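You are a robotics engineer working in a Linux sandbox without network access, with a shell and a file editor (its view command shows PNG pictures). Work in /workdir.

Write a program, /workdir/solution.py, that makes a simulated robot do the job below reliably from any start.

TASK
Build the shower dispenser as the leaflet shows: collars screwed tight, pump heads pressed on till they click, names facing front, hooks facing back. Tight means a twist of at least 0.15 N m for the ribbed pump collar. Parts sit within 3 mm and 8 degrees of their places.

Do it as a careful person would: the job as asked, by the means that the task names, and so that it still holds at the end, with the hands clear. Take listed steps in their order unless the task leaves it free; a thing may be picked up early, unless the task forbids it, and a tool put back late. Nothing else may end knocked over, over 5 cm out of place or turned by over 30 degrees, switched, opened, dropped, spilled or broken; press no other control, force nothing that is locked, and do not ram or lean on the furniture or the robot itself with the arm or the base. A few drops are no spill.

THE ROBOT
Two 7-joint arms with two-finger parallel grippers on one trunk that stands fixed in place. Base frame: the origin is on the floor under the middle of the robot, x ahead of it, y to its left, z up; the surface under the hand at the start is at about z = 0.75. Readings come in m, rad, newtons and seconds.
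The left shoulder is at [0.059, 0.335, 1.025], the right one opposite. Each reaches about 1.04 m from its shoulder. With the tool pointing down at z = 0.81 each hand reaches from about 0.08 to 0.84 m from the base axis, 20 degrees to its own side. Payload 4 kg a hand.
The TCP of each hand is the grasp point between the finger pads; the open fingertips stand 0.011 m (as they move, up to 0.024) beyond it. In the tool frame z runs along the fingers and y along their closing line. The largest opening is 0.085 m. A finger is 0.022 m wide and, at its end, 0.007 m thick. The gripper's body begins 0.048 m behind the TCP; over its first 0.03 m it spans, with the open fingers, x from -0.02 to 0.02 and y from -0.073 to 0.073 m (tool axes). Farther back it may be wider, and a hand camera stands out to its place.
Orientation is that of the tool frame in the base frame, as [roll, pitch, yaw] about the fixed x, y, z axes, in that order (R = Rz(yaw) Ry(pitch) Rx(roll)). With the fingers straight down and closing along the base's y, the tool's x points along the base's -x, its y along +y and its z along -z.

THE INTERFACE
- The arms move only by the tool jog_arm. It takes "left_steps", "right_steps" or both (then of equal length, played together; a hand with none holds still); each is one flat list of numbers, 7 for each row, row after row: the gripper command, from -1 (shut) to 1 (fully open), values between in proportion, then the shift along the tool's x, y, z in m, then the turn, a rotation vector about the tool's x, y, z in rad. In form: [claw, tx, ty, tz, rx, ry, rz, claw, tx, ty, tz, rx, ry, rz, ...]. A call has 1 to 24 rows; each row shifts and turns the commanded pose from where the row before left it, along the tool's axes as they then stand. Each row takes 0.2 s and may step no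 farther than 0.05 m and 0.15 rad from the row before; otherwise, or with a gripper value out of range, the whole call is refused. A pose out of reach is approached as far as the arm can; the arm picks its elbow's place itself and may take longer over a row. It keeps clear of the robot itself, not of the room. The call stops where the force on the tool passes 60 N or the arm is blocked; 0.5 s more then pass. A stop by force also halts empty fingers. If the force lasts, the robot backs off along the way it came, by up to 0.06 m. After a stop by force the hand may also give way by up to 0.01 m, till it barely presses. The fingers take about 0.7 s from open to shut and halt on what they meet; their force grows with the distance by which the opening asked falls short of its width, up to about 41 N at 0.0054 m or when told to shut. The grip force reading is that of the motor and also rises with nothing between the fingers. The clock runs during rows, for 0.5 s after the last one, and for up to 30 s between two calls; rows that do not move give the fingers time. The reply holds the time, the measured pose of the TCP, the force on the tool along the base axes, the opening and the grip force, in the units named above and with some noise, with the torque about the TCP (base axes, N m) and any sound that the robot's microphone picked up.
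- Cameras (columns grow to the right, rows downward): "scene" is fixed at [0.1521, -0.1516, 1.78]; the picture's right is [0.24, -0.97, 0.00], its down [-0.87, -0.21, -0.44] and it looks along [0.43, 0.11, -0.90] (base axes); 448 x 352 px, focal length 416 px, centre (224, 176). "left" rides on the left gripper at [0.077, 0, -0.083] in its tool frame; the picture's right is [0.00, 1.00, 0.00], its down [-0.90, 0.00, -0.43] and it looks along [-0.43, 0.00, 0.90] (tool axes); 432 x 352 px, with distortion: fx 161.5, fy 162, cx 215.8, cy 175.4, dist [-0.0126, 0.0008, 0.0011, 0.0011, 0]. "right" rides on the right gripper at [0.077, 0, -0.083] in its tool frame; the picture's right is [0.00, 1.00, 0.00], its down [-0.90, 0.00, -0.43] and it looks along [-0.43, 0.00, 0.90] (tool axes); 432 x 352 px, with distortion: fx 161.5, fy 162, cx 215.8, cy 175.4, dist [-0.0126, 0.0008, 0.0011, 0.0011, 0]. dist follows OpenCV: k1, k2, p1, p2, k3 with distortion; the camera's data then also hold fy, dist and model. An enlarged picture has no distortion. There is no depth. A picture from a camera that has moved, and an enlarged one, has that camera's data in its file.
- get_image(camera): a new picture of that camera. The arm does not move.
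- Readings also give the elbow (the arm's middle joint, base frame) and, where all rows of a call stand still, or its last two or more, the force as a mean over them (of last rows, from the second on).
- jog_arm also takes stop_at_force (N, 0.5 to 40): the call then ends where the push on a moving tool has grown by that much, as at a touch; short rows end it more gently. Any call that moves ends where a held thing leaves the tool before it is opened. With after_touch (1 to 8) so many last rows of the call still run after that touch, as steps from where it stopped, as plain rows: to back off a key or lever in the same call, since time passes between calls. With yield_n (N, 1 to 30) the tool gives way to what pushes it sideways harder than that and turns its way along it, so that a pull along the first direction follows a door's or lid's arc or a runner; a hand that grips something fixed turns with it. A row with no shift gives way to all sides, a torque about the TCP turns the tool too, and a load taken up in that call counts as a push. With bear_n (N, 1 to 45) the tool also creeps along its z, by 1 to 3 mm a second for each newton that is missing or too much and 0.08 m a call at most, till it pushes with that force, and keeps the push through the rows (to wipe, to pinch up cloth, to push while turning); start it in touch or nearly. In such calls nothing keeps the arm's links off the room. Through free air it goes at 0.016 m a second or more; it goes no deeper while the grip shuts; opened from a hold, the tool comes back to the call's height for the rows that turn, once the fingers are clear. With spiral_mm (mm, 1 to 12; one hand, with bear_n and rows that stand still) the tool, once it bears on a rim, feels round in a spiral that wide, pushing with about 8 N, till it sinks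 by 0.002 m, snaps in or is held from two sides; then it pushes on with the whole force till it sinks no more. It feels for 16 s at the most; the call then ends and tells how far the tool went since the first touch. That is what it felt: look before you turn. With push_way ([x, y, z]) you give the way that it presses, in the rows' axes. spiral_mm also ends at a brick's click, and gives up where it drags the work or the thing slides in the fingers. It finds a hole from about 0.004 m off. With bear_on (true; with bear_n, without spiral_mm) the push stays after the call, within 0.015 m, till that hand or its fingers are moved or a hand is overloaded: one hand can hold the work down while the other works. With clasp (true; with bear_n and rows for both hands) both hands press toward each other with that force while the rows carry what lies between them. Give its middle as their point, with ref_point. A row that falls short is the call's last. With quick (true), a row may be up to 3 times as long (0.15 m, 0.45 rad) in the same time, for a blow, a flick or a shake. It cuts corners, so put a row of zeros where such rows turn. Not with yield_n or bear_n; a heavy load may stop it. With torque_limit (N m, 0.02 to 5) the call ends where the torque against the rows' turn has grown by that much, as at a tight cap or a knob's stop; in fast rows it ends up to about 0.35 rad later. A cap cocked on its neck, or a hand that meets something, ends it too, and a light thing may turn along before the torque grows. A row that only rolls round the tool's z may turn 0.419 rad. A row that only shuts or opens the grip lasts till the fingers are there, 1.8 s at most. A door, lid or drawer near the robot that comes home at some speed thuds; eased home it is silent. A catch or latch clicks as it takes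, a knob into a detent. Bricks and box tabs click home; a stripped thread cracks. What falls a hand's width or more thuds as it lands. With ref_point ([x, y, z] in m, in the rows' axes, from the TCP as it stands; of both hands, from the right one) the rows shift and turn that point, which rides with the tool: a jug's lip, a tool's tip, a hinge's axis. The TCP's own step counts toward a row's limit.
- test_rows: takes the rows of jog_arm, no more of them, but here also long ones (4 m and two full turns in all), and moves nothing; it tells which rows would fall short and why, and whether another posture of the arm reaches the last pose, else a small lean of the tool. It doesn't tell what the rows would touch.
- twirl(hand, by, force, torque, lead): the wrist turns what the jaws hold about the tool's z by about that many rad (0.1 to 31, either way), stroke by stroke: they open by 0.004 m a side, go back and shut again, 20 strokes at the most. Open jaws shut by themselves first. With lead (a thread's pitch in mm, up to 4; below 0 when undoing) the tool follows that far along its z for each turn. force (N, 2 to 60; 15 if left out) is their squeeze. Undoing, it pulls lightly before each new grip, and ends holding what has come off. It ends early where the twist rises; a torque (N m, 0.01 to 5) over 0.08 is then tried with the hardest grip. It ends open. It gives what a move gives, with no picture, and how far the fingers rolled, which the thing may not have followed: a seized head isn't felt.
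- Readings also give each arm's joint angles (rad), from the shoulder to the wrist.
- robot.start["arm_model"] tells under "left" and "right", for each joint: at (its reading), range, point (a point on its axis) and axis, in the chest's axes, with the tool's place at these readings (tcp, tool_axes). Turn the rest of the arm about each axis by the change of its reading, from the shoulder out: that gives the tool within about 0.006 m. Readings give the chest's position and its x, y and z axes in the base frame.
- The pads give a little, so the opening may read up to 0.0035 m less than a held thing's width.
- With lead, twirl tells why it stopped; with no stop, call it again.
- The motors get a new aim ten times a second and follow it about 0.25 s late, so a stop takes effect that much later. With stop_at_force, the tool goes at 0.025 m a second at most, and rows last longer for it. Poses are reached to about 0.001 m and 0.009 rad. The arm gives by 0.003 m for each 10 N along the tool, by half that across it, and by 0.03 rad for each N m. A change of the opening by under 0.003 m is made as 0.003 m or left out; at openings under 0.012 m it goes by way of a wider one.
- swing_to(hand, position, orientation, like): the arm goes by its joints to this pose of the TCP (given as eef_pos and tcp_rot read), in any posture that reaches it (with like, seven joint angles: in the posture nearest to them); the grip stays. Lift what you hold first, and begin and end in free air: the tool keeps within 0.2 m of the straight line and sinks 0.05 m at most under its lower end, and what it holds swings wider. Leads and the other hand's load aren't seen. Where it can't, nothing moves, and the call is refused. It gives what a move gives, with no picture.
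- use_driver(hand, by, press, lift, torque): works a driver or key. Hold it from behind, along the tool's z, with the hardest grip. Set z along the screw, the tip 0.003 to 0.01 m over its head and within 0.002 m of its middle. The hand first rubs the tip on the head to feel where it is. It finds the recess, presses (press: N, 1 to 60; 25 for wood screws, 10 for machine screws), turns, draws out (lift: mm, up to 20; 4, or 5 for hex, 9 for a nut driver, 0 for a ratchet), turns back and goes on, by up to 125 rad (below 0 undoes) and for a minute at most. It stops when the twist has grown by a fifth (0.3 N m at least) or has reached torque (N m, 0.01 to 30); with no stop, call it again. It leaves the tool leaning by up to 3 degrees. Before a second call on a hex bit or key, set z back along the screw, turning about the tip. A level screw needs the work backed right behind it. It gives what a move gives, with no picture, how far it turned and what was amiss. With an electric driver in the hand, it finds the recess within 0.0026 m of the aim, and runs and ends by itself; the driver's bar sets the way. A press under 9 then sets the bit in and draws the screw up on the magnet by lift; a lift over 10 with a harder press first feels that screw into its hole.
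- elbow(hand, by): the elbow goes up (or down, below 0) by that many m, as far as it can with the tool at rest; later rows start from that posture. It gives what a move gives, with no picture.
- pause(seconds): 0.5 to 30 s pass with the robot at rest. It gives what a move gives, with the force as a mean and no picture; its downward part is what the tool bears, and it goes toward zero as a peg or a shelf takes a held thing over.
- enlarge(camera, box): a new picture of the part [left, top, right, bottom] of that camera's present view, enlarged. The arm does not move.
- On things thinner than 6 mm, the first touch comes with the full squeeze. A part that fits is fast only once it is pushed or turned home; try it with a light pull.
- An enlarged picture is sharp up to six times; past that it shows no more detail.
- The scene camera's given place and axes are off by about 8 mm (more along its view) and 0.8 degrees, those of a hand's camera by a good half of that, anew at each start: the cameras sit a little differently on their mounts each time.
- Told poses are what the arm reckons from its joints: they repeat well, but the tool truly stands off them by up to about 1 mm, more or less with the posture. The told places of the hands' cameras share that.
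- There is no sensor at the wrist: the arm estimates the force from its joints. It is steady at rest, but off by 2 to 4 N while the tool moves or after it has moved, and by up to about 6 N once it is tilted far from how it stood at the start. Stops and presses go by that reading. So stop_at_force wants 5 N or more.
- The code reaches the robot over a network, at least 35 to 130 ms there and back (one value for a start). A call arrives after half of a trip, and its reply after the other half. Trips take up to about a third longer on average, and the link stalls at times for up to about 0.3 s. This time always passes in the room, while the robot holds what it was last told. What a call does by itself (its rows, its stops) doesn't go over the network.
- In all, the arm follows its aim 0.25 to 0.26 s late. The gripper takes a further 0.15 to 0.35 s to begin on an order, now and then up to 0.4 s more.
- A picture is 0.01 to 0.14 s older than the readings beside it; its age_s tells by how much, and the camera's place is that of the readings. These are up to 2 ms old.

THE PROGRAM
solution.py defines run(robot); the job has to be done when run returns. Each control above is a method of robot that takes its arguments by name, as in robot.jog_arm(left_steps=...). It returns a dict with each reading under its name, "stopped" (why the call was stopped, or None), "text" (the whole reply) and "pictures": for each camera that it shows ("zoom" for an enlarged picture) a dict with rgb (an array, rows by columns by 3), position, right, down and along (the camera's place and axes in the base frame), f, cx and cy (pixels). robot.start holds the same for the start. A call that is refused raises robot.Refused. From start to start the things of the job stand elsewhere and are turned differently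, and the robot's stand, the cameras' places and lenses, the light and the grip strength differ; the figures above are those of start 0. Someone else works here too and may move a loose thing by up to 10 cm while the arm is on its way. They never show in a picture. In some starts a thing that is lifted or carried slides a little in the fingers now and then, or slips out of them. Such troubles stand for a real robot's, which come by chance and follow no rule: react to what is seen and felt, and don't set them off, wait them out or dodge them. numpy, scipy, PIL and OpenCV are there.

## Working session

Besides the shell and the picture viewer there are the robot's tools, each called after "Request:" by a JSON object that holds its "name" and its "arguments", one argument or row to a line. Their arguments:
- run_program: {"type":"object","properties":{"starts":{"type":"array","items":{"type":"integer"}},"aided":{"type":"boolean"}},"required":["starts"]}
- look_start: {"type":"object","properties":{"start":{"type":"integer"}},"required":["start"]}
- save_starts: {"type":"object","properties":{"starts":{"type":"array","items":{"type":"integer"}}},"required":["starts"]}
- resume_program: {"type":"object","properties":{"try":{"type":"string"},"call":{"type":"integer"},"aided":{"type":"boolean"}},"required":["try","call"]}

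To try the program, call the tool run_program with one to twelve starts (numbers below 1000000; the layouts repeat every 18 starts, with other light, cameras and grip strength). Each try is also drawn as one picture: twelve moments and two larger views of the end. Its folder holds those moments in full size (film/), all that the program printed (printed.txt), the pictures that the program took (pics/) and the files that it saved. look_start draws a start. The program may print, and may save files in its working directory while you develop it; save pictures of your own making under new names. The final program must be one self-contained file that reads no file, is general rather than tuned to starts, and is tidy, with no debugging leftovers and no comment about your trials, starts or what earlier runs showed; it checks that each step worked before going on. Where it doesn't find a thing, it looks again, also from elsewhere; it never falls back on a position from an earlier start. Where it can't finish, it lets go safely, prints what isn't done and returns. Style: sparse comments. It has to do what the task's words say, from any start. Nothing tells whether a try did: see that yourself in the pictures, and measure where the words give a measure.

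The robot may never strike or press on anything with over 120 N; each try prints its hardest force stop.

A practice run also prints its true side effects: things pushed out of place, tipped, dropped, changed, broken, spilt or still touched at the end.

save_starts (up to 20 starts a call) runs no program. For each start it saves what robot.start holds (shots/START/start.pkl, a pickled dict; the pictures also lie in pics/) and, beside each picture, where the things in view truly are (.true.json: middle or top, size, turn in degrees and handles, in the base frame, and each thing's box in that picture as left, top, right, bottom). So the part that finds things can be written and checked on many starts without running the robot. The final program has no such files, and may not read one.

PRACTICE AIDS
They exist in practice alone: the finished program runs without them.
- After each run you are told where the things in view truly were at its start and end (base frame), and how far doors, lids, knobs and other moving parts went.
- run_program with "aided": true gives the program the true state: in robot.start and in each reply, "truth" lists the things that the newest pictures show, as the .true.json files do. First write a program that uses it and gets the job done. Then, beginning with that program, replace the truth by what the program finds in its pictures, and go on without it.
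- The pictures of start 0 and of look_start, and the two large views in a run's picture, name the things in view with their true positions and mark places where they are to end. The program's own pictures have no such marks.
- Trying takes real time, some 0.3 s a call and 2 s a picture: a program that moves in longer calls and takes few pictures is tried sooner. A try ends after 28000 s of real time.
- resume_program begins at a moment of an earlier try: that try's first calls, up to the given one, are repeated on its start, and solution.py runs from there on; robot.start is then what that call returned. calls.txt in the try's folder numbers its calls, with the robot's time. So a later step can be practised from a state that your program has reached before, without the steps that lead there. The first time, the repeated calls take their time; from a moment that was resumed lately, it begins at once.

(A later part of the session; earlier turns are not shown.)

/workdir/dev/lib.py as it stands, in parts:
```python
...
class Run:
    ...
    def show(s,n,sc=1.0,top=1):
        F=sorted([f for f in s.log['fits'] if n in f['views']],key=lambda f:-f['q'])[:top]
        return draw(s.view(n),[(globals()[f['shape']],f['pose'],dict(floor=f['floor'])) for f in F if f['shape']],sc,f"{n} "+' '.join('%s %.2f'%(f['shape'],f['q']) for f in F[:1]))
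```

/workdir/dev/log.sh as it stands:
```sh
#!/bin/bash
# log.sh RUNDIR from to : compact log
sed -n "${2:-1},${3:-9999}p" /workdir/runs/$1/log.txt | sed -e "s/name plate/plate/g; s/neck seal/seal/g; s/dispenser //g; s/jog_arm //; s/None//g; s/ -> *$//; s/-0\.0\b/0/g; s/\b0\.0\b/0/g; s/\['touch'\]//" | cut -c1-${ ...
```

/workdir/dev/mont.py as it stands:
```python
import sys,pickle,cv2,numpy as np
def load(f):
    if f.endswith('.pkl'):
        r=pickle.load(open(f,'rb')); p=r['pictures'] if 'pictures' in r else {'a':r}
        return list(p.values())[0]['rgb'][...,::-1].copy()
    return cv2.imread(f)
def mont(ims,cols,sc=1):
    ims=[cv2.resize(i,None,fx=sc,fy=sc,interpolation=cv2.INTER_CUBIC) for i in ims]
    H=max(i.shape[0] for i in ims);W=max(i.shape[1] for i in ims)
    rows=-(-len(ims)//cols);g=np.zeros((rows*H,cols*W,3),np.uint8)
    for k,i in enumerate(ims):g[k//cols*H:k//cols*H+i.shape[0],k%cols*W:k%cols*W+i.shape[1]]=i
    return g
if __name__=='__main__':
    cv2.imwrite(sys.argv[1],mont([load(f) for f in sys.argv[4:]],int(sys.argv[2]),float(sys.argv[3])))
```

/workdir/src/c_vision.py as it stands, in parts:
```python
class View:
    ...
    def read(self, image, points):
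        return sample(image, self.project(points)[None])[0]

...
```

```bash
cd /workdir && wc -l runs/014_start2[89]/log.txt; dev/log.sh 014_start28 1 150 170
```

```text
  503 runs/014_start28/log.txt
  531 runs/014_start29/log.txt
 1034 total
17/7  > 5 [530.9  86.4 818.3] w0.0 F [0.5, 0.7, 2.9] 
19/8 calibrate r
19/8 mount [ 2.2  0.4 -2.4  2.1 -6.1 13.9] base [542.9 -24.1 794.5|0 0 -0.1] pads 0.64
21/9 read_leaflet r -> (orange green blue)
40/18 spot 5.1s (pump[440.8 -294.6 762.5|-0.2 0 0]q0.65 pump[440.6 -374.6 762.5|-0.2 0.2 0]q0.64 pump[440.5 -214.4 762.6|-0.1 0.3 0]q0.64 pump[573.3 -211.7 762.5|-0.4 0.1
40/18 spot 10.6s (hook[665.5 -334.8 762.2|-0.1 3.1 1.0]q0.63 hook[666.1 -254.5 761.4|-0.1 3.0 -0.3]q0.61 hook[738.6 -210.8 761.0|1.3 2.8 178.1]q0.52 hook[374.0 -254.0 761
40/18 spot 4.6s (collar[591.1 -294.2 760.0|0 0 0]q0.67 collar[591.2 -374.4 760.2|0 0 0]q0.65 collar[591.4 -213.9 759.7|0 -0.1 0]q0.58 collar[517.5 -293.6 760.6|0 0 0]q0.2
40/18 spot 16.2s (pump head[521.2 -214.3 760.7|0 0.1 -0.7]q0.63 pump head[521.0 -294.4 760.4|0 0 0.3]q0.62 pump head[520.9 -374.3 761.0|0 0.1 -0.4]q0.59 pump head[594.9 -
55/23  > 5 [531.3  85.7 818.2] w0.0 F [0.5, -0.3, 4.3] 
57/24 calibrate l
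57/24 mount [ 5.1  5.9 -1.8  4.   6.1  9.8] base [542.4 -24.1 794.4|0 0 0.1] pads 0.44
76/33 spot 11.4s (orange bottle[625.5 392.1 761.0|-0.2 -0.1 70.3]q0.73 orange bottle[737.3 91.2 753.0|11.5 5.8 87.5]q0.04)
76/33 spot 11.1s (green bottle[595.6 161.8 761.7|-0.2 -0.1 25.1]q0.65 green bottle[747.5 83.8 758.2|8.7 13.3 -166.0]q0.04)
76/33 spot 10.0s (blue bottle[467.3 387.9 761.1|0.1 -0.1 14.7]q0.65)
76/33 spot 2.5s (orange plate[455.8 155.6 762.1|-0.2 -0.3 0.1]q0.61 orange plate[739.8 110.3 762.3|-0.1 0 2.7]q0.07 orange plate[604.0 402.3 762.5|-0.4 -0.5 152.8]q0.00 o
76/33 spot 2.4s (green plate[455.4 316.2 762.3|0.4 0 0.2]q0.64 green plate[734.6 91.7 762.3|0 -0.1 164.5]q0.03 green plate[607.2 140.2 762.5|-0.1 0 123.7]q0.00 green plat
76/33 spot 2.0s (blue plate[455.6 235.8 762.0|0.1 -0.3 0.1]q0.60 blue plate[438.4 396.5 762.4|-0.1 0.2 14.8]q0.06 blue plate[486.9 396.1 762.5|-0.5 -0.5 17.3]q0.00)
76/33 spot 4.4s (seal[535.3 315.9 770.2|0 0 0]q0.75 seal[535.3 235.9 770.4|0 0 0]q0.69 seal[535.5 155.9 770.2|0 0 0]q0.66 seal[724.5 188.9 770.5|0 0 0]q0.21 seal[452.4 17
76/33 *mount_part l plate 1 orange t=136
76/33  *pick l orange plate[455.8 155.6 762.1|-0.2 -0.3 0.1]q0.61 t=136
79/34   look_closely l orange plate[455.7 155.9 761.8|0 0.2 0.2]q0.92
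79/34      true-est orange plate [-0.8 -0.9  0.2] yaw -90.0 tilt 0 w52.4
84/35   look_in_hand l orange plateq0.83 [-0.1 -0.1 43.1|179.9 -0.1 179.9] -> ([-0.9 -0.1 42.4|179.9 1.5 179.9] V)
84/35      true-est orange plate [-1.3 -1.  -0.7] yaw -90.0 tilt 0 w40.0
84/35  *put l orange plateq0.83 [-0.9 -0.1 42.4|179.9 1.5 179.9] 1 t=178
86/36    check_base l ((<<run_path>.Shape object at 0x7f505b4ccf50> [495.2 44.5 807.1|0.1 -0.3 0.3])) -> 0.9342
86/36       base [542.6 -24.5 794.4|0 0 0.1]
87/37    look_in_hand l orange plateq0.80 [-0.9 -0.1 42.4|179.9 1.5 179.9] -> ([-0.9 -0.2 42.4|179.9 1.5 179.9] V)
87/37       true-est orange plate [-1.1 -0.4 -0.1] yaw -90.0 tilt 1 w40.0
87/37   aim_at l orange plateq0.80 [-0.9 -0.1 42.4|179.9 1.5 179.9] 1 -> ([-0.9 -0.2 42.4|179.9 1.5 179.9] [495.5 43.5 766.4|0 0 0.1])
94/37    > 6 [495.1  42.9 822.9] w40.0 F [1.3, -0.6, 0.8] 
95/38    look_in_hand l orange plateq0.77 [-0.9 -0.2 42.4|179.9 1.5 179.9] -> ([-0.9 -0.1 42.4|179.9 1.5 179.9] V)
95/38       true-est orange plate [-1.  -0.4 -0.5] yaw -90.0 tilt 1 w40.0
102/38    > 6 [495.9  43.2 808.9] w40.0 F [1.8, 0.5, 0.5] 
102/38   lower_in l orange plateq0.77 [-0.9 -0.2 42.4|179.9 1.5 179.9] [495.5 43.5 766.4|0 0 0.1] -> [-0.9 -0.1 42.4|179.9 1.5 179.9]
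105/39   inspect l orange plate[495.3 43.9 766.3|0 0 0.3]q0.87 [495.5 43.5 766.4|0 0 0.1]
105/39      true-est orange plate [-1.3 -0.9 -0.3] yaw -90.0 tilt 0 w48.8
105/39 *mount_part l plate 0 green t=202
105/39  *pick l blue bottle[467.3 387.9 761.1|0.1 -0.1 14.7]q0.65 t=202
108/40   look_closely l blue bottle[467.5 388.3 761.4|0.4 -0.2 15.2]q0.75
108/40      true-est blue bottle [-0.5 -1.  -2.1] yaw 105.0 tilt 0 w57.6
113/41   look_in_hand l blue bottleq0.59 [-0.3 -0.1 61.1|-179.9 0.1 -90.1] -> ([-0.4 -0.9 61.1|-179.9 0.1 -90.1] V)
113/41      true-est blue bottle [-0.2 -0.3 -2. ] yaw 105.0 tilt 0 w46.0
113/41  *set_down l blue bottleq0.59 [-0.4 -0.9 61.1|-179.9 0.1 -90.1] R t=216
113/41   free_place l blue bottleq0.59 [-0.4 -0.9 61.1|-179.9 0.1 -90.1] R 0 -> [662.6 255.5 760.4|0 0 120.0]
116/42   look_in_hand l blue bottleq0.63 [-0.4 -0.9 61.1|-179.9 0.1 -90.1] -> ([-0.1 -1.5 62.4|-180.0 0.1 -90.1] V)
116/42      true-est blue bottle [ 0.3 -0.9 -0.4] yaw -150.0 tilt 1 w46.0
118/42   > 5 [663.2 255.1 822.8] w46.0 F [1.5, 0.2, 0.3] 
120/42  *pick l green plate[455.4 316.2 762.3|0.4 0 0.2]q0.64 t=230
124/43   look_closely l green plate[455.4 315.9 761.7|0.2 0.4 0.3]q0.92
124/43      true-est green plate [-0.5 -0.8  0.3] yaw -90.0 tilt 0 w52.0
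129/44   look_in_hand l green plateq0.88 [-0.3 -0.1 43.4|179.9 0 -179.9] -> ([-1.3 0.1 42.4|179.9 1.9 -179.9] V)
129/44      true-est green plate [-0.7 -0.1 -0. ] yaw -90.0 tilt 0 w40.0
129/44  *put l green plateq0.88 [-1.3 0.1 42.4|179.9 1.9 -179.9] 0 t=247
131/45    check_base l ((<<run_path>.Shape object at 0x7f505b4ccf50> [496.6 -23.7 807.6|0.1 -0.2 0])) -> 0.9218
131/45       base [542.4 -24.1 794.4|0 0 0.1]
132/46    look_in_hand l green plateq0.84 [-1.3 0.1 42.4|179.9 1.9 -179.9] -> ([-1.2 -0.1 42.4|179.9 1.9 -179.9] V)
132/46       true-est green plate [-1.5 -0.  -0.6] yaw -90.0 tilt 1 w40.0
132/46   aim_at l green plateq0.84 [-1.3 0.1 42.4|179.9 1.9 -179.9] 0 -> ([-1.2 -0.1 42.4|179.9 1.9 -179.9] [495.4 -24.2 766.4|0 0 0.1])
139/46    > 6 [495.8 -24.4 808.8] w40.0 F [0.7, 0.1, 0.4] 
139/46   lower_in l green plateq0.84 [-1.2 -0.1 42.4|179.9 1.9 -179.9] [495.4 -24.2 766.4|0 0 0.1] -> [-1.2 -0.1 42.4|179.9 1.9 -179.9]
142/47   inspect l green plate[494.8 -23.6 766.2|0 0 0.1]q0.84 [495.4 -24.2 766.4|0 0 0.1]
142/47      true-est green plate [-0.8 -0.3 -0.2] yaw -90.0 tilt 0 w48.8
142/47 *mount_part l plate -1 blue t=265
142/47  *pick l blue plate[455.6 235.8 762.0|0.1 -0.3 0.1]q0.60 t=265
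145/48   look_closely l blue plate[455.7 235.8 761.4|0.1 0.2 0.1]q0.93
145/48      true-est blue plate [-0.8 -0.8  0.6] yaw -90.0 tilt 0 w51.6
154/49   look_in_hand l blue plateq0.85 [0.2 -0.1 43.6|179.9 0.1 -179.8] -> ([-0.6 0.1 42.5|179.9 1.7 -179.8] V)
154/49      true-est blue plate [-1.6 -0.3  0.1] yaw -90.0 tilt 0 w40.0
154/49  *put l blue plateq0.85 [-0.6 0.1 42.5|179.9 1.7 -179.8] -1 t=280
156/50    check_base l ((<<run_path>.Shape object at 0x7f505b4ccf50> [496.4 -91.7 809.0|0 -0.1 0.1])) -> 0.8999
156/50       base [542.5 -24.0 794.4|0 0 0.1]
157/51    look_in_hand l blue plateq0.84 [-0.6 0.1 42.5|179.9 1.7 -179.8] -> ([-0.7 0.1 42.5|179.9 1.7 -179.8] V)
157/51       true-est blue plate [-1.5 -0.3 -0. ] yaw -90.0 tilt 1 w40.0
157/51   aim_at l blue plateq0.84 [-0.6 0.1 42.5|179.9 1.7 -179.8] -1 -> ([-0.7 0.1 42.5|179.9 1.7 -179.8] [495.7 -92.1 766.4|0 0 0.1])
161/51    > 6 [496.9 -93.1 808.8] w40.0 F [1.8, 0.6, 1.5] 
161/51   lower_in l blue plateq0.84 [-0.7 0.1 42.5|179.9 1.7 -179.8] [495.7 -92.1 766.4|0 0 0.1] -> [-0.7 0.1 42.5|179.9 1.7 -179.8]
164/52   inspect l blue plate[495.2 -92.3 766.3|0 0 0.2]q0.84 [495.7 -92.1 766.4|0 0 0.1]
164/52      true-est blue plate [-1.2 -0.7 -0.3] yaw -90.0 tilt 0 w48.8
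164/52 *mount_part l bottle 1 orange t=296
164/52  *pick l orange bottle[625.5 392.1 761.0|-0.2 -0.1 70.3]q0.73 t=296
167/53   look_closely l orange bottle[625.9 392.3 761.3|-0.4 -0.5 70.6]q0.76
167/53      true-est orange bottle [-0.5 -1.1 -2. ] yaw -110.0 tilt 0 w57.6
177/54   look_in_hand l orange bottleq0.60 [-0.1 0.2 61.6|-179.8 0.2 -179.8] -> ([-0.1 0 61.5|-179.7 0.2 -179.8] V)
177/54      true-est orange bottle [-0.2 -1.1 -2.5] yaw -110.0 tilt 0 w46.0
177/54  *put l orange bottleq0.60 [-0.1 0 61.5|-179.7 0.2 -179.8] 1 t=314
179/55    check_base l ((<<run_path>.Shape object at 0x7f505b4cce10> [542.0 44.2 822.1|0.2 0 90.2])) -> 0.8954
179/55       base [542.4 -23.7 794.4|0 0 0.1]
180/56    look_in_hand l orange bottleq0.61 [-0.1 0 61.5|-179.7 0.2 -179.8] -> ([-0.1 -0.3 61.5|-179.7 0.1 -179.7] V)
180/56       true-est orange bottle [-0.4 -1.2 -1.8] yaw -90.0 tilt 1 w46.0
180/56   aim_at l orange bottleq0.61 [-0.1 0 61.5|-179.7 0.2 -179.8] 1 -> ([-0.1 -0.3 61.5|-179.7 0.1 -179.7] [542.2 44.3 768.4|0 0 0.1])
187/56    > 6 [542.7  44.7 830.9] w46.0 F [1.6, -0.6, 1.2] 
187/56   lower_in l orange bottleq0.61 [-0.1 -0.3 61.5|-179.7 0.1 -179.7] [542.2 44.3 768.4|0 0 0.1] -> [-0.1 -0.3 61.5|-179.7 0.1 -179.7]
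190/57   inspect l orange bottle[543.0 44.7 768.7|0 0 0.2]q0.68 [542.2 44.3 768.4|0 0 0.1]
190/57      true-est orange bottle [-0.  -0.7 -1.4] yaw -90.0 tilt 0 w54.0
190/57 *mount_part l bottle 0 green t=334
190/57  *pick l green bottle[595.6 161.8 761.7|-0.2 -0.1 25.1]q0.65 t=334
193/58   look_closely l green bottle[595.5 163.1 761.1|0.4 -0.5 25.9]q0.73
193/58      true-est green bottle [-0.3 -1.7 -1.8] yaw 25.0 tilt 0 w58.0
201/59   look_in_hand l green bottleq0.61 [-0.5 -0.1 61.4|-179.8 0.1 -89.9] -> ([-0.5 -1.1 61.5|-179.8 0 -89.9] V)
201/59      true-est green bottle [-0.6 -1.2 -1.3] yaw 26.0 tilt 0 w46.0
201/59  *put l green bottleq0.61 [-0.5 -1.1 61.5|-179.8 0 -89.9] 0 t=348
205/60    check_base l ((<<run_path>.Shape object at 0x7f505b4cce10> [542.7 -24.0 822.5|0 0 0.1])) -> 0.8646
205/60       base [542.4 -23.6 794.4|0 0 0.1]
206/61    look_in_hand l green bottleq0.61 [-0.5 -1.1 61.5|-179.8 0 -89.9] -> ([-0.5 -0.8 61.4|-179.8 0 -89.9] V)
206/61       true-est green bottle [-0.5 -1.1 -1.3] yaw 0 tilt 1 w46.0
206/61   aim_at l green bottleq0.61 [-0.5 -1.1 61.5|-179.8 0 -89.9] 0 -> ([-0.5 -0.8 61.4|-179.8 0 -89.9] [542.4 -23.6 768.4|0 0 0.1])
213/61    > 6 [542.3 -24.2 830.4] w46.0 F [1.3, 1.1, 1.4] 
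213/61   lower_in l green bottleq0.61 [-0.5 -0.8 61.4|-179.8 0 -89.9] [542.4 -23.6 768.4|0 0 0.1] -> [-0.5 -0.8 61.4|-179.8 0 -89.9]
216/62   inspect l green bottle[542.0 -23.7 768.6|0 0 0.5]q0.67 [542.4 -23.6 768.4|0 0 0.1]
216/62      true-est green bottle [-0.1 -1.3 -1.3] yaw 0 tilt 0 w54.0
216/62 *mount_part l bottle -1 blue t=370
216/62  *pick l blue bottle[662.9 256.1 760.4|0 0 120.0]q0.63 t=370
219/63   look_closely l blue bottle[664.3 256.7 760.8|-0.5 -0.3 120.2]q0.76
219/63      true-est blue bottle [-0.  -1.3 -1.5] yaw -150.0 tilt 0 w58.0
224/64   look_in_hand l blue bottleq0.58 [-0.3 -0.2 61.7|179.8 0.1 179.9] -> ([-0.4 -1.1 61.6|179.9 0.1 179.9] V)
224/64      true-est blue bottle [-0.3 -1.3 -1. ] yaw -149.0 tilt 0 w46.4
224/64  *put l blue bottleq0.58 [-0.4 -1.1 61.6|179.9 0.1 179.9] -1 t=382
226/65    check_base l ((<<run_path>.Shape object at 0x7f505b4cce10> [542.8 -91.9 822.8|0.1 0 90.0])) -> 0.5311
226/65       base [541.6 -23.8 794.4|0 0 0.3]
227/66    look_in_hand l blue bottleq0.63 [-0.4 -1.1 61.6|179.9 0.1 179.9] -> ([-0.4 -0.5 61.5|179.9 0.1 179.9] V)
227/66       true-est blue bottle [-0.3 -1.2 -1.6] yaw -179.0 tilt 1 w46.4
227/66   aim_at l blue bottleq0.63 [-0.4 -1.1 61.6|179.9 0.1 179.9] -1 -> ([-0.4 -0.5 61.5|179.9 0.1 179.9] [542.0 -91.8 768.4|0 0 0.3])
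234/66    > 6 [542.2 -92.1 830.7] w46.0 F [1.8, -0.1, 0.7] 
234/66   lower_in l blue bottleq0.63 [-0.4 -0.5 61.5|179.9 0.1 179.9] [542.0 -91.8 768.4|0 0 0.3] -> [-0.4 -0.5 61.5|179.9 0.1 179.9]
237/67   inspect l blue bottle[542.4 -92.1 768.6|0 0 1.0]q0.70 [542.0 -91.8 768.4|0 0 0.3]
237/67      true-est blue bottle [-0.4 -0.9 -1.3] yaw -179.0 tilt 0 w54.3
237/67 *mount_part l seal -1 t=402
237/67  *pick l seal[535.5 155.9 770.2|0 0 0]q0.66 t=402
240/68   look_closely l seal[535.3 156.0 770.4|0 0 0]q0.88
240/68      true-est seal [-0.3 -1.  -0.4] yaw -90.0 tilt 0 w36.4
250/68   !! pick the seal isn't gripped
269/77  spot 3.6s (seal[535.3 315.9 770.3|0 0 0]q0.75 seal[535.3 235.9 770.2|0 0 0]q0.72 seal[535.4 155.3 770.5|0 0 0]q0.71 seal[356.1 449.1 770.3|0 0 0]q0.26 seal[356.0 
269/77  *pick l seal[535.4 155.3 770.5|0 0 0]q0.71 t=442
272/78   look_closely l seal[535.4 155.1 770.7|0 0 0]q0.88
272/78      true-est seal [-0.4 -0.1 -0.7] yaw -90.0 tilt 0 w35.6
282/79   look_in_hand l sealq0.84 [-0.3 0 27.7|-179.9 -0.3 -179.9] -> ([-0.1 0.2 27.8|-179.9 -0.3 -179.9] V)
282/79      true-est seal [-0.9 -0.7 -0.9] yaw -90.0 tilt 0 w22.0
282/79  *put l sealq0.84 [-0.1 0.2 27.8|-179.9 -0.3 -179.9] -1 t=462
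284/80    check_base l ((<<run_path>.Shape object at 0x7f505ba7e060> [542.3 -91.5 882.1|0 -0.2 0])) -> 0.6865
284/80       base [542.5 -24.3 794.4|0 0 0.1]
285/81    look_in_hand l sealq0.80 [-0.1 0.2 27.8|-179.9 -0.3 -179.9] .. -> ([-0.3 0.1 27.8|-179.9 -0.3 -179.9] V)
285/81       true-est seal [-0.4 -0.5 -0.2] yaw -90.0 tilt 0 w22.0
285/81   aim_at l sealq0.80 [-0.1 0.2 27.8|-179.9 -0.3 -179.9] -1 -> ([-0.3 0.1 27.8|-179.9 -0.3 -179.9] [542.8 -92.5 847.4|0 0 0.1])
292/81    > 6 [542.  -93.6 877.8] w22.0 F [1.5, 0.6, 2.1] 
292/81   lower_in l sealq0.80 [-0.3 0.1 27.8|-179.9 -0.3 -179.9] [542.8 -92.5 847.4|0 0 0.1] -> [-0.3 0.1 27.8|-179.9 -0.3 -179.9]
295/82   inspect l seal[542.7 -92.9 847.5|0 0 0.1]q0.88 [542.8 -92.5 847.4|0 0 0.1]
295/82      true-est seal [-0.7 -1.1 -0.5] yaw -90.0 tilt 0 w32.0
298/82    > 20 [543.8 -92.9 881.1] w0.0 F [0.9, 0.1, 2.0] 
299/82   press l seal[542.7 -92.9 847.5|0 0 0.1]q0.88 [542.8 -92.5 847.4|0 0 0.1] 20 -> -0.0003
```

```bash
cd /workdir && dev/log.sh 014_start28 150 503 400 | grep -v -e aim_at -e '\*put' -e '\*pick' -e check_base -e '  base ' -e spot -e 'lower_in' | sed -e 's/look_in_hand \(.\) \([a-z ]*\)\(q[0-9.]*\).*->/LIH \2 \3/; s/jog_arm//' | cut -c1-150 | sed -n 1,215p
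```

```text
299/82   press l seal[542.7 -92.9 847.5|0 0 0.1]q0.88 [542.8 -92.5 847.4|0 0 0.1] 20 -> -0.0003
299/82 *mount_part l seal 0 t=485
302/83   look_closely l seal[535.5 235.7 770.5|0 0 0]q0.88
302/83      true-est seal [-0.5 -0.7 -0.5] yaw -90.0 tilt 0 w36.0
312/83   !! pick the seal isn't gripped
334/93   look_closely l seal[535.0 236.1 770.5|0 0 0]q0.89
334/93      true-est seal [ 0.  -1.1 -0.5] yaw -86.0 tilt 0 w36.0
344/94   LIH seal q0.84 ([-0.2 0.4 27.8|179.9 0 179.9] V)
344/94      true-est seal [-0.1 -1.  -0.5] yaw -88.0 tilt 0 w22.4
347/96    LIH seal q0.79 ([-0.3 0.3 27.7|179.9 0 179.9] V)
347/96       true-est seal [-0.4 -0.8 -0.3] yaw -88.0 tilt 0 w22.4
354/96    > 6 [542.2 -26.2 877.8] w22.4 F [1.7, 0.5, 3.1] 
357/97   inspect l seal[542.5 -25.3 847.4|0 0 0.1]q0.87 [542.5 -24.5 847.4|0 0 0.1]
357/97      true-est seal [-0.5 -0.7 -0.4] yaw -90.0 tilt 0 w32.0
360/97    > 20 [542.1 -24.9 881.5] w0.0 F [2.0, -1.2, 0.5] 
361/97   press l seal[542.5 -25.3 847.4|0 0 0.1]q0.87 [542.5 -24.5 847.4|0 0 0.1] 20 -> 0.0001
361/97 *mount_part l seal 1 t=567
364/98   look_closely l seal[535.3 315.8 770.4|0 0 0]q0.89
364/98      true-est seal [-0.3 -0.8 -0.4] yaw -90.0 tilt 0 w36.0
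370/99   LIH seal q0.86 ([0.2 0.2 27.2|179.9 0 179.9] V)
370/99      true-est seal [-0.4 -0.7 -0.3] yaw -90.0 tilt 0 w22.0
373/101    LIH seal q0.81 ([0.1 -0.1 27.2|179.9 0 179.9] V)
373/101       true-est seal [-0.6 -1.  -0.9] yaw -90.0 tilt 0 w22.0
380/101    > 6 [543.7  43.7 877.1] w22.0 F [1.8, 0.3, 1.5] 
383/102   inspect l seal[543.6 44.3 847.4|0 0 0.1]q0.88 [543.2 44.1 847.4|0 0 0.1]
383/102      true-est seal [-0.6 -0.3 -0.4] yaw -90.0 tilt 0 w32.0
386/102    > 20 [543.   43.7 881.1] w0.0 F [1.4, 0.8, 0.9] 
387/102   press l seal[543.6 44.3 847.4|0 0 0.1]q0.88 [543.2 44.1 847.4|0 0 0.1] 20 -> -0.0003
388/102 *mount_part r pump 1 t=606
391/103   look_closely r pump[440.4 -214.4 762.7|-0.1 0.5 0]q0.71
391/103      true-est pump [-0.8 -0.6 -0.8] yaw -90.0 tilt 0 w26.4
401/104   LIH pump q0.68 ([0.3 0.3 99.8|-179.8 -0.1 179.8] V)
401/104      true-est pump [-0.6 -0.9 -0.1] yaw -90.0 tilt 0 w14.0
404/106    LIH pump q0.69 ([0.2 0.5 98.6|-179.8 -0.1 179.8] V)
404/106       true-est pump [-0.  -0.7 -1.8] yaw -90.0 tilt 1 w14.0
407/106    > 6 [544.3  43.8 913.1] w14.0 F [-0.5, 0.9, 3.4] 
408/106    > 30 [544.8  44.6 884.7] w14.0 F [0.1, -1.2, 2.6] 
408/106   push_home r pumpq0.69 [0.2 0.5 98.6|-179.8 -0.1 179.8] [544.1 44.3 785.5|0 0 -0.1]
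411/107   inspect r pump[544.3 44.2 785.6|0 0.1 -0.1]q0.72 [544.1 44.3 785.5|0 0 -0.1]
411/107      true-est pump [-1.4 -0.2 -0.7] yaw -90.0 tilt 0 w22.4
411/107 *mount_part r pump 0 t=643
414/108   look_closely r pump[440.5 -294.6 762.7|-0.1 0.4 0]q0.70
414/108      true-est pump [-0.9 -0.5 -0.8] yaw -90.0 tilt 0 w26.4
420/109   LIH pump q0.69 ([0.1 0.1 99.1|-179.9 -0.1 179.8] V)
420/109      true-est pump [-0.4 -0.2 -0.7] yaw -90.0 tilt 0 w14.0
423/111    LIH pump q0.69 ([0.2 0.1 99.2|-179.9 -0.1 179.8] V)
423/111       true-est pump [-0.8 -0.8 -1.3] yaw -90.0 tilt 0 w14.0
430/111    > 6 [543.6 -26.1 885.1] w14.0 F [0.1, 0.2, 3.5] 
431/111    > 30 [544.1 -25.7 884.4] w14.0 F [0.3, 0.7, 1.4] 
431/111   push_home r pumpq0.69 [0.2 0.1 99.2|-179.9 -0.1 179.8] [543.6 -25.5 785.5|0 0 -0.2]
434/112   inspect r pump[542.7 -25.2 785.6|0 0.1 -0.2]q0.73 [543.6 -25.5 785.5|0 0 -0.2]
434/112      true-est pump [-0.7 -0.8 -0.7] yaw -90.0 tilt 0 w22.4
434/112 *mount_part r pump -1 t=683
437/113   look_closely r pump[440.4 -374.4 762.7|-0.1 0.4 0]q0.69
437/113      true-est pump [-0.8 -0.6 -0.8] yaw -90.0 tilt 0 w26.4
447/114   LIH pump q0.67 ([0.5 0.2 98.5|-179.9 -0.3 179.9] V)
447/114      true-est pump [-1.  -0.7 -0.8] yaw -90.0 tilt 0 w14.0
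450/116    LIH pump q0.68 ([0.5 0.1 98.5|-179.9 -0.3 179.9] V)
450/116       true-est pump [-0.7 -0.5 -0.7] yaw -90.0 tilt 1 w14.0
458/116    > 6 [542.9 -94.1 884. ] w14.0 F [-0.9, -1.3, 3.7] 
459/116    > 30 [543.7 -93.7 883.9] w14.0 F [-1.7, -1.2, 2.8] 
459/116   push_home r pumpq0.68 [0.5 0.1 98.5|-179.9 -0.3 179.9] [543.2 -93.2 785.5|0 0 -0.2]
462/117   inspect r pump[543.7 -93.1 785.6|0 0.1 -0.2]q0.72 [543.2 -93.2 785.5|0 0 -0.2]
462/117      true-est pump [-0.8  0.1 -0.7] yaw -90.0 tilt 0 w22.4
462/117 *mount_part r collar 1 t=728
465/118   look_closely r collar[591.1 -214.1 760.8|0.1 -0.1 0]q0.86
465/118      true-est ribbed pump collar [-1.1 -0.9 -0.5] yaw -90.0 tilt 0 w43.6
472/119   LIH collar q0.87 ([-0.4 -0.1 26.1|180.0 0 -179.7] V)
472/119      true-est ribbed pump collar [-1.1  0.3 -0.8] yaw -90.0 tilt 0 w31.2
477/121    LIH collar q0.79 ([-0.6 -0.1 26.0|180.0 0.1 -179.7] V)
477/121       true-est ribbed pump collar [-1.  -1.  -0.8] yaw -90.0 tilt 0 w31.2
484/121    > 6 [544.3  43.8 882.8] w31.2 F [-0.6, 0.2, 3.6] 
485/121    >  [543.3  44.5 876.5] w31.2 F [-5.4, -1.4, 10.7] ['T[-0.13, 0.4, -0.02] yaw-57.0']
492/121    >  [543.3  44.3 876. ] w32.8 F [0.5, 0.7, 2.9] ['stopped in row 14 (right hand): the torque grew by the amount asked; the commanded pose is
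493/121    >  [543.9  44.2 875.7] w32.8 F [-1.0, -1.3, 11.0] ['T[-0.2, 0.37, 0] yaw16.8']
499/121    >  [543.2  43.3 875.2] w31.6 F [-0.1, 0.2, 2.7] ['stopped in row 8 (right hand): the torque grew by the amount asked; the commanded pose is
500/121    >  [543.3  43.7 874.8] w31.6 F [-2.8, -0.3, 11.2] ['T[-0.09, -0.04, 0.15] yaw75.3']
506/121    >  [543.5  44.3 873.3] w31.2 F [-1.5, -1.5, 2.1] ['stopped in row 17 (right hand): the torque grew by the amount asked; the commanded pose 
507/121    >  [544.   44.2 872.8] w31.2 F [-4.0, -2.5, 13.3] ['T[-0.28, 0.13, 0.11] yaw-6.3']
514/121    >  [543.1  43.3 870.6] w31.2 F [-0.5, 0, 2.7] ['stopped in row 24 (right hand): the torque grew by the amount asked; the commanded pose is 
515/121    >  [543.1  43.2 870.6] w31.2 F [1.0, 0.1, 1.8] ['stopped in row 5 (right hand): the torque grew by the amount asked; the commanded pose is 
515/121   screw r
518/122   inspect r collar[543.3 44.5 844.6|0 0 -0.1]q0.76 [544.8 44.2 844.5|0 0 -0.1]
518/122      true-est ribbed pump collar [-1.3 -0.5 -0.4] yaw 73.0 tilt 0 w39.6
518/122 *mount_part r collar 0 t=860
524/123   look_closely r collar[591.2 -294.1 760.9|0 -0.1 0]q0.87
524/123      true-est ribbed pump collar [-1.2 -0.9 -0.7] yaw -90.0 tilt 0 w43.6
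529/124   LIH collar q0.84 ([0.6 -0.1 26.3|-179.9 -0.1 -179.8] V)
529/124      true-est ribbed pump collar [-0.9 -0.5 -0.6] yaw -90.0 tilt 0 w31.2
532/126    LIH collar q0.83 ([0.5 0 26.2|-179.9 0 -179.8] V)
532/126       true-est ribbed pump collar [-0.6 -1.1 -0.6] yaw -90.0 tilt 0 w31.2
539/126    > 6 [544.5 -23.9 878.4] w31.2 F [-0.1, 1.8, 3.5] 
540/126    >  [543.6 -22.4 876.4] w31.2 F [-3.8, -2.5, 13.3] ['T[0.18, 0.26, 0.07] yaw-56.4']
547/126    >  [543.9 -23.3 875.5] w32.8 F [-0.3, -0.5, 3.0] ['stopped in row 9 (right hand): the torque grew by the amount asked; the commanded pose i
548/126    >  [543.9 -23.  874.8] w32.8 F [-2.5, -1.1, 12.2] ['T[-0.11, 0.15, 0.06] yaw67.6']
554/126    >  [544.2 -22.8 872.8] w32.8 F [-3.1, -2.0, 11.5] ['T[-0.2, 0.33, 0] yaw-56.8']
561/126    >  [543.9 -24.  873.2] w32.8 F [0.2, -0.2, 0.4] ['stopped in row 3 (right hand): the torque grew by the amount asked; the commanded pose is
562/126    >  [544.3 -23.5 872.8] w32.8 F [-4.0, -2.0, 12.2] ['T[-0.26, 0.11, 0.13] yaw133.7']
568/126    >  [543.9 -23.6 872.5] w32.8 F [-1.0, -0.4, 2.0] ['stopped in row 4 (right hand): the torque grew by the amount asked; the commanded pose i
569/126    >  [544.3 -23.2 872.1] w32.8 F [-1.8, -1.8, 11.1] ['T[0.04, 0.21, 0.08] yaw120.9']
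575/126    >  [544.9 -23.9 870.2] w31.6 F [-2.4, -0.2, 3.4] ['stopped in row 24 (right hand): the torque grew by the amount asked; the commanded pose 
576/126    >  [545.4 -23.5 870.2] w31.6 F [-1.3, -0.2, 2.1] ['stopped in row 4 (right hand): the torque grew by the amount asked; the commanded pose i
576/126   screw r
579/127   inspect r collar[544.8 -22.3 844.7|0 0 0.2]q0.77 [544.4 -23.1 844.5|0 0 0.2]
579/127      true-est ribbed pump collar [-0.8 -0.7 -0.5] yaw 84.0 tilt 0 w39.6
579/127 *mount_part r collar -1 t=1001
583/128   look_closely r collar[591.4 -374.1 761.0|0 -0.1 0]q0.87
583/128      true-est hanging hook [ 88.6 120.1  44.3] yaw -90.0 tilt 4 w43.6
589/129   LIH collar q0.86 ([0.2 0.2 27.0|179.9 0.1 -180.0] V)
589/129      true-est hanging hook [ 89.1 120.6  31.8] yaw -90.0 tilt 4 w31.2
592/131    LIH collar q0.81 ([0.1 0.2 26.8|179.9 0.1 -180.0] V)
592/131       true-est seal [ -1.    0.3 -74.4] yaw -90.0 tilt 0 w31.2
599/131    > 6 [545.2 -92.6 879. ] w31.2 F [-1.5, -1.8, 2.5] 
600/131    >  [545.  -91.  877.2] w31.2 F [-3.7, 0.6, 10.3] ['T[-0.03, -0.04, 0.09] yaw-56.8']
607/131    >  [545.3 -92.5 875.2] w32.8 F [-1.8, -2.3, 11.6] ['T[-0.05, 0.1, 0.06] yaw-57.0']
614/131    >  [545.5 -92.4 872.8] w31.6 F [-3.6, 1.4, 12.0] ['T[-0.23, 0.25, -0.04] yaw-57.0']
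621/131    >  [545.  -92.8 872.1] w32.8 F [-1.1, -0.4, 2.2] ['stopped in row 8 (right hand): the torque grew by the amount asked; the commanded pose i
622/131    >  [545.1 -92.3 871.7] w32.8 F [-3.0, 0.1, 11.7] ['T[-0.21, 0.08, 0.13] yaw77.9']
628/131    >  [544.8 -92.5 870.8] w32.8 F [0.5, 1.5, 2.6] ['stopped in row 12 (right hand): the torque grew by the amount asked; the commanded pose is
629/131    >  [544.8 -90.9 869.7] w31.2 F [-1.1, -0.2, 2.4] ['stopped in row 15 (right hand): the torque grew by the amount asked; the commanded pose 
629/131   screw r
632/132   inspect r collar[545.1 -91.4 844.7|0 0 0.2]q0.70 [545.5 -91.9 844.5|0 0 0.2]
632/132      true-est seal [-1.1 -0.6 -1.4] yaw -98.0 tilt 0 w39.6
632/132 *mount_part r pump head 1 t=1127
635/133   look_closely r pump head[521.7 -213.9 760.9|0 0 -0.1]q0.79
635/133      true-est pump head [-1.3 -0.1 -0.5] yaw -90.0 tilt 0 w36.4
642/134   LIH pump head q0.77 ([-0.4 -0.2 27.9|180.0 0.1 180.0] V)
642/134      true-est pump head [-0.9 -0.3 -0.5] yaw -90.0 tilt 0 w24.8
645/136    LIH pump head q0.67 ([-0.3 -0.1 28.0|180.0 0.1 -180.0] V)
645/136       true-est pump head [-1.2 -0.9 -0.1] yaw -89.0 tilt 0 w24.8
652/136    > 6 [544.6  44.4 915.9] w24.8 F [1.1, -0.1, 3.0] 
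653/137    LIH pump head q0.70 ([-0.2 0.1 28.0|180.0 0.1 -180.0] V)
653/137       true-est pump head [-1.3 -0.1 -0.4] yaw -89.0 tilt 0 w24.8
660/137    > 6 [544.4  45.  916.1] w24.8 F [0, 1.1, 2.7] 
662/137    > 6 [544.8  44.9 916. ] w24.8 F [-0.4, 1.4, 1.7] 
665/137    > 6 [544.1  44.8 915.9] w24.8 F [-0.4, 1.5, 2.2] 
667/137    > 6 [544.1  44.6 916. ] w24.8 F [-0.1, 1.9, 3.2] 
674/137    > 6 [544.5  43.3 916.1] w24.8 F [-0.7, 1.5, 3.5] 
681/137    > 6 [544.8  44.3 916. ] w24.8 F [-1.0, 0, 3.8] 
682/138    LIH pump head q0.68 ([-0.2 -0.2 28.1|180.0 0.1 -180.0] V)
682/138       true-est pump head [-1.5 -0.6 -0.4] yaw -89.0 tilt 0 w24.8
688/138    > 6 [545.  46. 916.] w24.8 F [-0.5, -0.7, 3.0] 
695/138    > 6 [545.1  46.  916.1] w24.8 F [-1.2, -0.3, 2.6] 
702/138    > 6 [544.   45.3 916.3] w24.8 F [-0.7, 1.1, 3.3] 
709/138    > 6 [544.4  44.8 916.2] w24.8 F [-0.1, 1.2, 1.4] 
716/138    > 6 [544.   44.2 915.9] w24.8 F [1.0, 0.3, 2.8] 
720/138    > 6 [544.6  44.1 915.9] w24.8 F [0.7, -0.8, 2.4] 
721/139    LIH pump head q0.69 ([-0.1 0 28.1|180.0 0.1 -180.0] V)
721/139       true-est pump head [-1.3 -0.7 -0.3] yaw -89.0 tilt 0 w24.8
728/139    > 6 [545.7  43.8 916.1] w24.8 F [0.3, -0.1, 3.1] 
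735/139    > 6 [545.6  44.8 916.2] w24.8 F [-0.4, 0.3, 1.6] 
742/139    > 6 [546.3  46.3 916.5] w24.8 F [0.3, -0.5, 0.4] 
746/139    > 6 [544.8  46.6 916.4] w24.8 F [0.4, 0, 1.8] 
749/139    > 6 [544.1  45.8 916.2] w24.8 F [-0.1, 0.1, 1.6] 
752/139    > 6 [542.9  45.3 916.3] w24.8 F [0.8, 0.6, 1.9] 
753/140    LIH pump head q0.69 ([-0.2 0 28.1|180.0 0 -180.0] V)
753/140       true-est pump head [-1.6 -0.9 -0.7] yaw -89.0 tilt 0 w24.8
760/140    > 6 [543.2  44.6 916.2] w24.8 F [1.4, 0, 1.2] 
767/140    > 6 [543.6  43.1 916. ] w24.8 F [1.5, -0.6, 1.2] 
772/140    > 6 [544.6  43.  916.2] w24.8 F [0.3, 0, 1.9] 
778/140    > 6 [545.5  42.7 916.4] w24.8 F [0.4, 1.0, 1.7] 
784/140    > 6 [546.2  44.  916.5] w24.8 F [-0.3, 0.9, 2.8] 
787/140    > 6 [546.6  45.1 916.5] w24.8 F [0.6, -0.6, 3.5] 
788/141    LIH pump head q0.69 ([-0.2 0 28.1|180.0 0 180.0] V)
788/141       true-est pump head [-1.4 -0.6  0.1] yaw -89.0 tilt 0 w24.8
789/141   !! put the pump head doesn't go in
789/141  !! mount_part the pump head doesn't go in
791/141 *mount_part r pump head 0 t=1305
794/142   look_closely r pump head[521.6 -293.9 760.8|0 0 -0.2]q0.79
794/142      true-est hanging hook [170.8  39.9  43.7] yaw -90.0 tilt 4 w37.2
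800/143   LIH pump head q0.75 ([0 0.4 28.1|-180.0 0.2 -179.9] V)
800/143      true-est hanging hook [171.3  39.9  31.6] yaw -90.0 tilt 4 w24.8
803/145    LIH pump head q0.72 ([0 0 28.1|-180.0 0.1 -179.9] V)
803/145       true-est pump head [ -2.7  66.  -30.3] yaw -89.0 tilt 1 w24.8
805/145    > 6 [545.9 -22.9 916.2] w24.8 F [0.1, 0.8, 4.4] 
806/146    LIH pump head q0.70 ([0 0 28.1|-180.0 0.1 -179.9] V)
806/146       true-est ribbed pump collar [ 11.7  -0.7 -44.7] yaw 85.0 tilt 0 w24.8
813/146    > 6 [546.8 -22.7 916.6] w24.8 F [0.7, 0.6, 2.7] 
816/146    > 6 [545.8 -22.1 916.5] w24.8 F [0.1, 0.4, 3.3] 
823/146    > 6 [545.7 -22.4 916.5] w24.8 F [-0.6, 0.4, 2.9] 
826/146    > 6 [545.2 -23.4 916.4] w24.8 F [-0.6, 1.1, 3.8] 
832/146    > 6 [545.6 -23.3 916.5] w24.8 F [-0.1, 1.5, 2.3] 
839/146    > 6 [546.1 -22.9 916.5] w24.8 F [0.1, 0.5, 2.6] 
840/147    LIH pump head q0.69 ([0 0 28.0|-180.0 0.1 -179.9] V)
840/147       true-est ribbed pump collar [ 11.4  -0.7 -45. ] yaw 85.0 tilt 0 w24.8
847/147    > 6 [546.9 -22.7 916.6] w24.8 F [-0.2, -0.2, 1.5] 
854/147    > 6 [545.7 -22.  916.5] w24.8 F [0.8, -0.8, 2.5] 
857/147    > 6 [544.7 -21.9 916.5] w24.8 F [0.9, -1.8, 3.3] 
864/147    > 6 [544.5 -22.5 916.3] w24.8 F [1.2, -2.2, 3.2] 
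869/147    > 6 [545.6 -23.1 916.3] w24.8 F [0.4, -1.1, 2.5] 
872/147    > 6 [545.8 -23.7 916.2] w24.8 F [0.5, -0.4, 3.5] 
873/148    LIH pump head q0.70 ([-0.1 0.1 28.1|-180.0 0 -179.9] V)
873/148       true-est ribbed pump collar [ 11.6  -1.1 -44.7] yaw 85.0 tilt 0 w24.8
877/148    > 6 [546.4 -24.  916.4] w24.8 F [1.3, -0.3, 3.1] 
884/148    > 6 [546.9 -22.5 916.7] w24.8 F [1.4, -2.0, 3.3] 
891/148    > 6 [547.  -21.5 916.6] w24.8 F [-0.1, -0.5, 2.6] 
894/148    > 6 [545.9 -21.3 916.8] w24.8 F [0.1, -0.7, 2.9] 
901/148    > 6 [544.6 -22.  916.2] w24.8 F [0, -0.3, 1.8] 
908/148    > 6 [544.8 -22.7 916.2] w24.8 F [0.4, -0.9, 2.5] 
909/149    LIH pump head q0.70 ([0 0.4 28.1|-180.0 0 -179.9] V)
909/149       true-est ribbed pump collar [ 11.6  -1.3 -44.6] yaw 85.0 tilt 0 w24.8
914/149    > 6 [544.1 -23.7 916.7] w24.8 F [0.5, -1.2, 2.1] 
917/149    > 6 [544.7 -25.1 916.4] w24.8 F [0.4, -0.7, 2.1] 
924/149    > 6 [545.3 -25.  916.8] w24.8 F [1.1, 0, 3.5] 
931/149    > 6 [546.5 -24.7 916.5] w24.8 F [-0.4, -0.3, 3.3] 
934/149    > 6 [547.8 -23.9 917. ] w24.8 F [-1.5, -0.9, 2.7] 
941/149    > 6 [546.9 -22.5 916.7] w24.8 F [-1.3, 0.1, 2.8] 
942/150    LIH pump head q0.70 ([-0.1 0 28.0|-180.0 0 -179.9] V)
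942/150       true-est ribbed pump collar [ 10.5  -1.1 -45.2] yaw 85.0 tilt 1 w24.8
943/150   !! put the pump head doesn't go in
943/150  !! mount_part the pump head doesn't go in
945/150 *mount_part r pump head -1 t=1474
948/151   look_closely r pump head[521.2 -374.1 760.9|0 0.1 -0.1]q0.80
948/151      true-est hanging hook [171.2 120.1  43.6] yaw -90.0 tilt 4 w37.2
954/152   LIH pump head q0.76 ([0 -0.1 28.1|179.9 0 -180.0] V)
```

```bash
cd /workdir && sed -n 10,19p runs/014_start37/calls.txt | cut -c1-330; sed -n 241,251p runs/014_start28/calls.txt | cut -c1-330; ls runs/014_start37 ; python3 - <<'E'
import pickle,numpy as np
np.set_printoptions(precision=3,suppress=True,linewidth=200)
s=pickle.load(open('shots/0/start.pkl','rb'))
m=s['arm_model']['right']
print(m if not isinstance(m,dict) else {k:v for k,v in m.items()})
E
```

```text
10 18.1 s enlarge
11 19.8 s jog_arm
12 19.9 s enlarge
13 21.6 s jog_arm
14 21.8 s enlarge
15 23.7 s jog_arm
16 25.5 s jog_arm
17 29.5 s jog_arm
241 409.8 s jog_arm
242 411.0 s jog_arm
243 411.9 s jog_arm
244 412.9 s jog_arm
245 413.9 s jog_arm
246 414.9 s jog_arm
247 415.9 s jog_arm
248 417.1 s jog_arm
249 418.2 s jog_arm
250 419.4 s jog_arm
251 421.0 s jog_arm
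calls.txt
film
film.png
log.pkl
log.txt
pics
printed.txt
solution.py
{'at': [-0.63076, 0.52639, -1.30812, 1.39853, 0.50719, 1.58947, 2.51397], 'range': [[-3.05433, 3.05433], [-2.19911, 2.19911], [-3.05433, 3.05433], [0.03491, 2.53073], [-3.05433, 3.05433], [-2.04204, 2.04204], [-3.05433, 3.05433]], 'point': [[0.06, -0.33, -0.1284], [0.0568, -0.3343, 0.0], [0.1384, -0.4018, 0.1819], [0.2205, -0.4597, 0.3669], [0.3858, -0.3329, 0.3741], [0.4715, -0.2705, 0.3762], [0.4716, -0.2704, 0.2087]], 'axis': [[0.0, 0.0, 1.0], [0.5898, 0.8075, 0.0], [-0.4058, 0.2964, -0.8646], [-0.5211, 0.7021, 0.4852], [-0.8093, -0.5871, -0.0197], [-0.5872, 0.8095, -0.0005], [-0.0012, -0.0003, 1.0]], 'slides': [False, False, False, False, False, False, False], 'tcp': [0.4717, -0.2703, 0.0667], 'tool_axes': [[-1.0, 0.0, -0.0012], [0.0, 1.0, 0.0003], [0.0012, 0.0003, -1.0]]}
```

```bash
cd /workdir && F='s/look_in_hand \(.\) \([a-z ]*\)\(q[0-9.]*\).*->/LIH \2 \3/; s/jog_arm//'; dev/log.sh 014_start28 470 503 400 | grep -v -e aim_at -e '\*put' -e '\*pick' -e check_base -e spot -e 'lower_in' | sed -e "$F" | cut -c1-150; echo; grep -n "mount_part r hook" runs/014_start29/log.txt; dev/log.sh 014_start29 $(grep -n "mount_part r hook" runs/014_start29/log.txt | head -1 | cut -d: -f1) 999 400 | grep -v -e '\*put' -e '\*pick' -e check_base -e spot -e 'lower_in' | sed -e "$F" | cut -c1-170 | awk 'NR<26 || NR>48'
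```

```text
1099/159   !! put the pump head doesn't go in
1099/159  !! mount_part the pump head doesn't go in
1101/159 *mount_part r hook 1 t=1642
1104/160   look_closely r hook[665.3 -254.6 759.7|0.3 3.9 -0.2]q0.76
1104/160      true-est hanging hook [-0.9  0.9  1.2] yaw -90.0 tilt 4 w40.0
1109/161   LIH hook q0.68 ([0 -12.1 113.1|179.7 0.1 90.1] V)
1109/161      true-est hanging hook [-1.   0.6  0.3] yaw -90.0 tilt 4 w27.9
1112/162       base [544.7 -23.3 794.5|0 0 0.4]
1113/163    LIH hook q0.74 ([0.1 -12.0 113.1|179.8 0.1 90.1] V)
1113/163       true-est hanging hook [-1.   0.8 -0.1] yaw -89.0 tilt 0 w27.9
1123/164   inspect r hook[561.7 90.3 768.2|0 -1.1 0.5]q0.27 [560.0 89.8 768.5|0 0 0.4]
1123/164      true-est hanging hook [ 0.3 -0.4 -1.5] yaw -89.0 tilt 3 w36.8
1123/164 *mount_part r hook -1 t=1675
1126/165   look_closely r hook[665.7 -334.0 760.0|0.5 3.8 -0.3]q0.78
1126/165      true-est hanging hook [-1.3  0.5  0.9] yaw -90.0 tilt 4 w39.6
1131/166   LIH hook q0.73 ([-0.6 -12.0 113.6|179.4 0.1 90.2] V)
1131/166      true-est hanging hook [-1.1  0.5  0.5] yaw -90.0 tilt 4 w27.9
1133/167       base [545.4 -23.1 794.5|0 0 0.3]
1134/168    LIH hook q0.67 ([0.1 -11.9 113.5|179.8 0.1 90.2] V)
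1134/168       true-est hanging hook [-1.1  0.6 -0. ] yaw -89.0 tilt 0 w27.9
1137/168    > 6 [ 574.1 -136.4  881.3] w27.9 F [-0.3, -0.2, 3.6] 
1140/169   inspect r hook[562.2 -135.9 768.5|0 0.4 0.2]q0.74 [562.0 -136.0 768.5|0 0 0.3]
1140/169      true-est hanging hook [-0.6 -0.1 -0.4] yaw -89.0 tilt 1 w36.8

463:1111/158 *mount_part r hook 1 t=1674
513:1298/167 *mount_part r hook -1 t=1886
1111/158 *mount_part r hook 1 t=1674
1114/159   look_closely r hook[663.2 -305.3 758.9|-0.3 4.1 -0.1]q0.69
1114/159      true-est hanging hook [1.  0.1 2.1] yaw -90.0 tilt 4 w40.3
1120/160   LIH hook q0.31 ([3.1 -12.2 113.9|-178.1 0 90.0] V)
1120/160      true-est hanging hook [-0.1 -0.5  1.6] yaw -90.0 tilt 3 w28.0
1123/161       base [542.2 -73.6 793.9|0 0 -0.1]
1124/162    LIH hook q0.34 ([5.3 -12.3 113.7|-176.7 0 90.0] V)
1124/162       true-est hanging hook [-0.6 -1.6  2. ] yaw -90.0 tilt 2 w28.0
1124/162   aim_at r hookq0.34 [3.1 -12.2 113.9|-178.1 0 90.0] 1 -> ([5.3 -12.3 113.7|-176.7 0 90.0] [558.3 39.4 767.9|0 0 -0.1])
1131/162    > 6 [568.9  41.6 905.6] w28.0 F [0.5, 1.5, 0.8] 
1132/163    LIH hook q0.35 ([6.6 -12.5 113.6|-176.0 0 90.0] V)
1132/163       true-est hanging hook [ 0.1 -2.1  2.2] yaw -90.0 tilt 3 w28.0
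1139/163    > 6 [569.4  39.2 905.7] w28.0 F [0.4, 0.7, 0.6] 
1146/163    > 6 [568.7  39.9 905.7] w28.0 F [1.2, 2.2, 1.2] 
1153/163    > 6 [568.   39.6 905.6] w28.0 F [0.3, 1.4, 1.4] 
1157/163    > 6 [568.7  38.9 905.6] w28.0 F [0.3, 0.9, 1.3] 
1164/163    > 6 [568.9  38.9 905.8] w28.0 F [0.1, 0.7, 0.7] 
1171/163    > 6 [569.6  39.  905.4] w28.0 F [0.2, 1.1, 1.3] 
1172/164    LIH hook q0.34 ([6.4 -12.7 113.6|-176.1 -0.1 90.0] V)
1172/164       true-est hanging hook [-0.5 -2.4  2.4] yaw -90.0 tilt 3 w28.0
1179/164    > 6 [569.9  40.7 905.3] w28.0 F [-0.2, 1.2, 1.0] 
1186/164    > 6 [568.5  41.1 905.6] w28.0 F [0.4, 1.2, 1.5] 
1193/164    > 6 [568.   40.2 906.1] w28.0 F [0.4, 1.3, 1.9] 
1200/164    > 6 [567.7  39.9 906.2] w28.0 F [0.5, 1.4, 0.2] 
1207/164    > 6 [567.7  38.6 906. ] w28.0 F [0.3, 1.2, -0.4] 
1303/168      true-est hanging hook [ 0.9 -0.6  1.7] yaw -90.0 tilt 4 w39.7
1310/169   LIH hook q0.41 ([3.0 -12.4 113.1|-178.2 -0.1 90.3] V)
1310/169      true-est hanging hook [-0.1 -1.6  1.6] yaw -90.0 tilt 3 w28.0
1312/170       base [542.5 -73.5 793.9|0 0 -0.1]
1313/171    LIH hook q0.33 ([3.6 -12.3 113.1|-177.8 -0.1 90.3] V)
1313/171       true-est hanging hook [-0.3 -2.   1.1] yaw -90.0 tilt 2 w28.0
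1313/171   aim_at r hookq0.33 [3.0 -12.4 113.1|-178.2 -0.1 90.3] -1 -> ([3.6 -12.3 113.1|-177.8 -0.1 90.3] [558.2 -186.6 767.9|0 0 -0.1])
1320/171    > 6 [ 569.1 -185.5  905.5] w28.0 F [-0.5, 0.7, 1.3] 
1321/172    LIH hook q0.38 ([3.3 -12.4 113.1|-178.0 -0.2 90.4] V)
1321/172       true-est hanging hook [-0.  -1.6  1.6] yaw -90.0 tilt 2 w28.0
1328/172    > 6 [ 569.4 -185.4  905.5] w28.0 F [0.1, 1.8, 0.6] 
1338/173   inspect r hook[559.6 -186.7 767.8|0 -0.6 0.2]q0.32 [558.2 -186.6 767.9|0 0 -0.1]
1338/173      true-est hanging hook [ 2.  -1.3 -0.9] yaw -90.0 tilt 3 w36.8
```

```bash
cd /workdir && cat > tmp/s.py <<'E'
exec(open('/workdir/dev/lib.py').read())
a=Run('014_start29');b=Run('014_start28')
cv2.imwrite('tmp/a.png',mont([a.show(n,1) for n in (158,159,161,167,168,172)]+[b.show(n,1) for n in (159,160,163)],3))
E
python3 tmp/s.py
```

```text
(no output)
```

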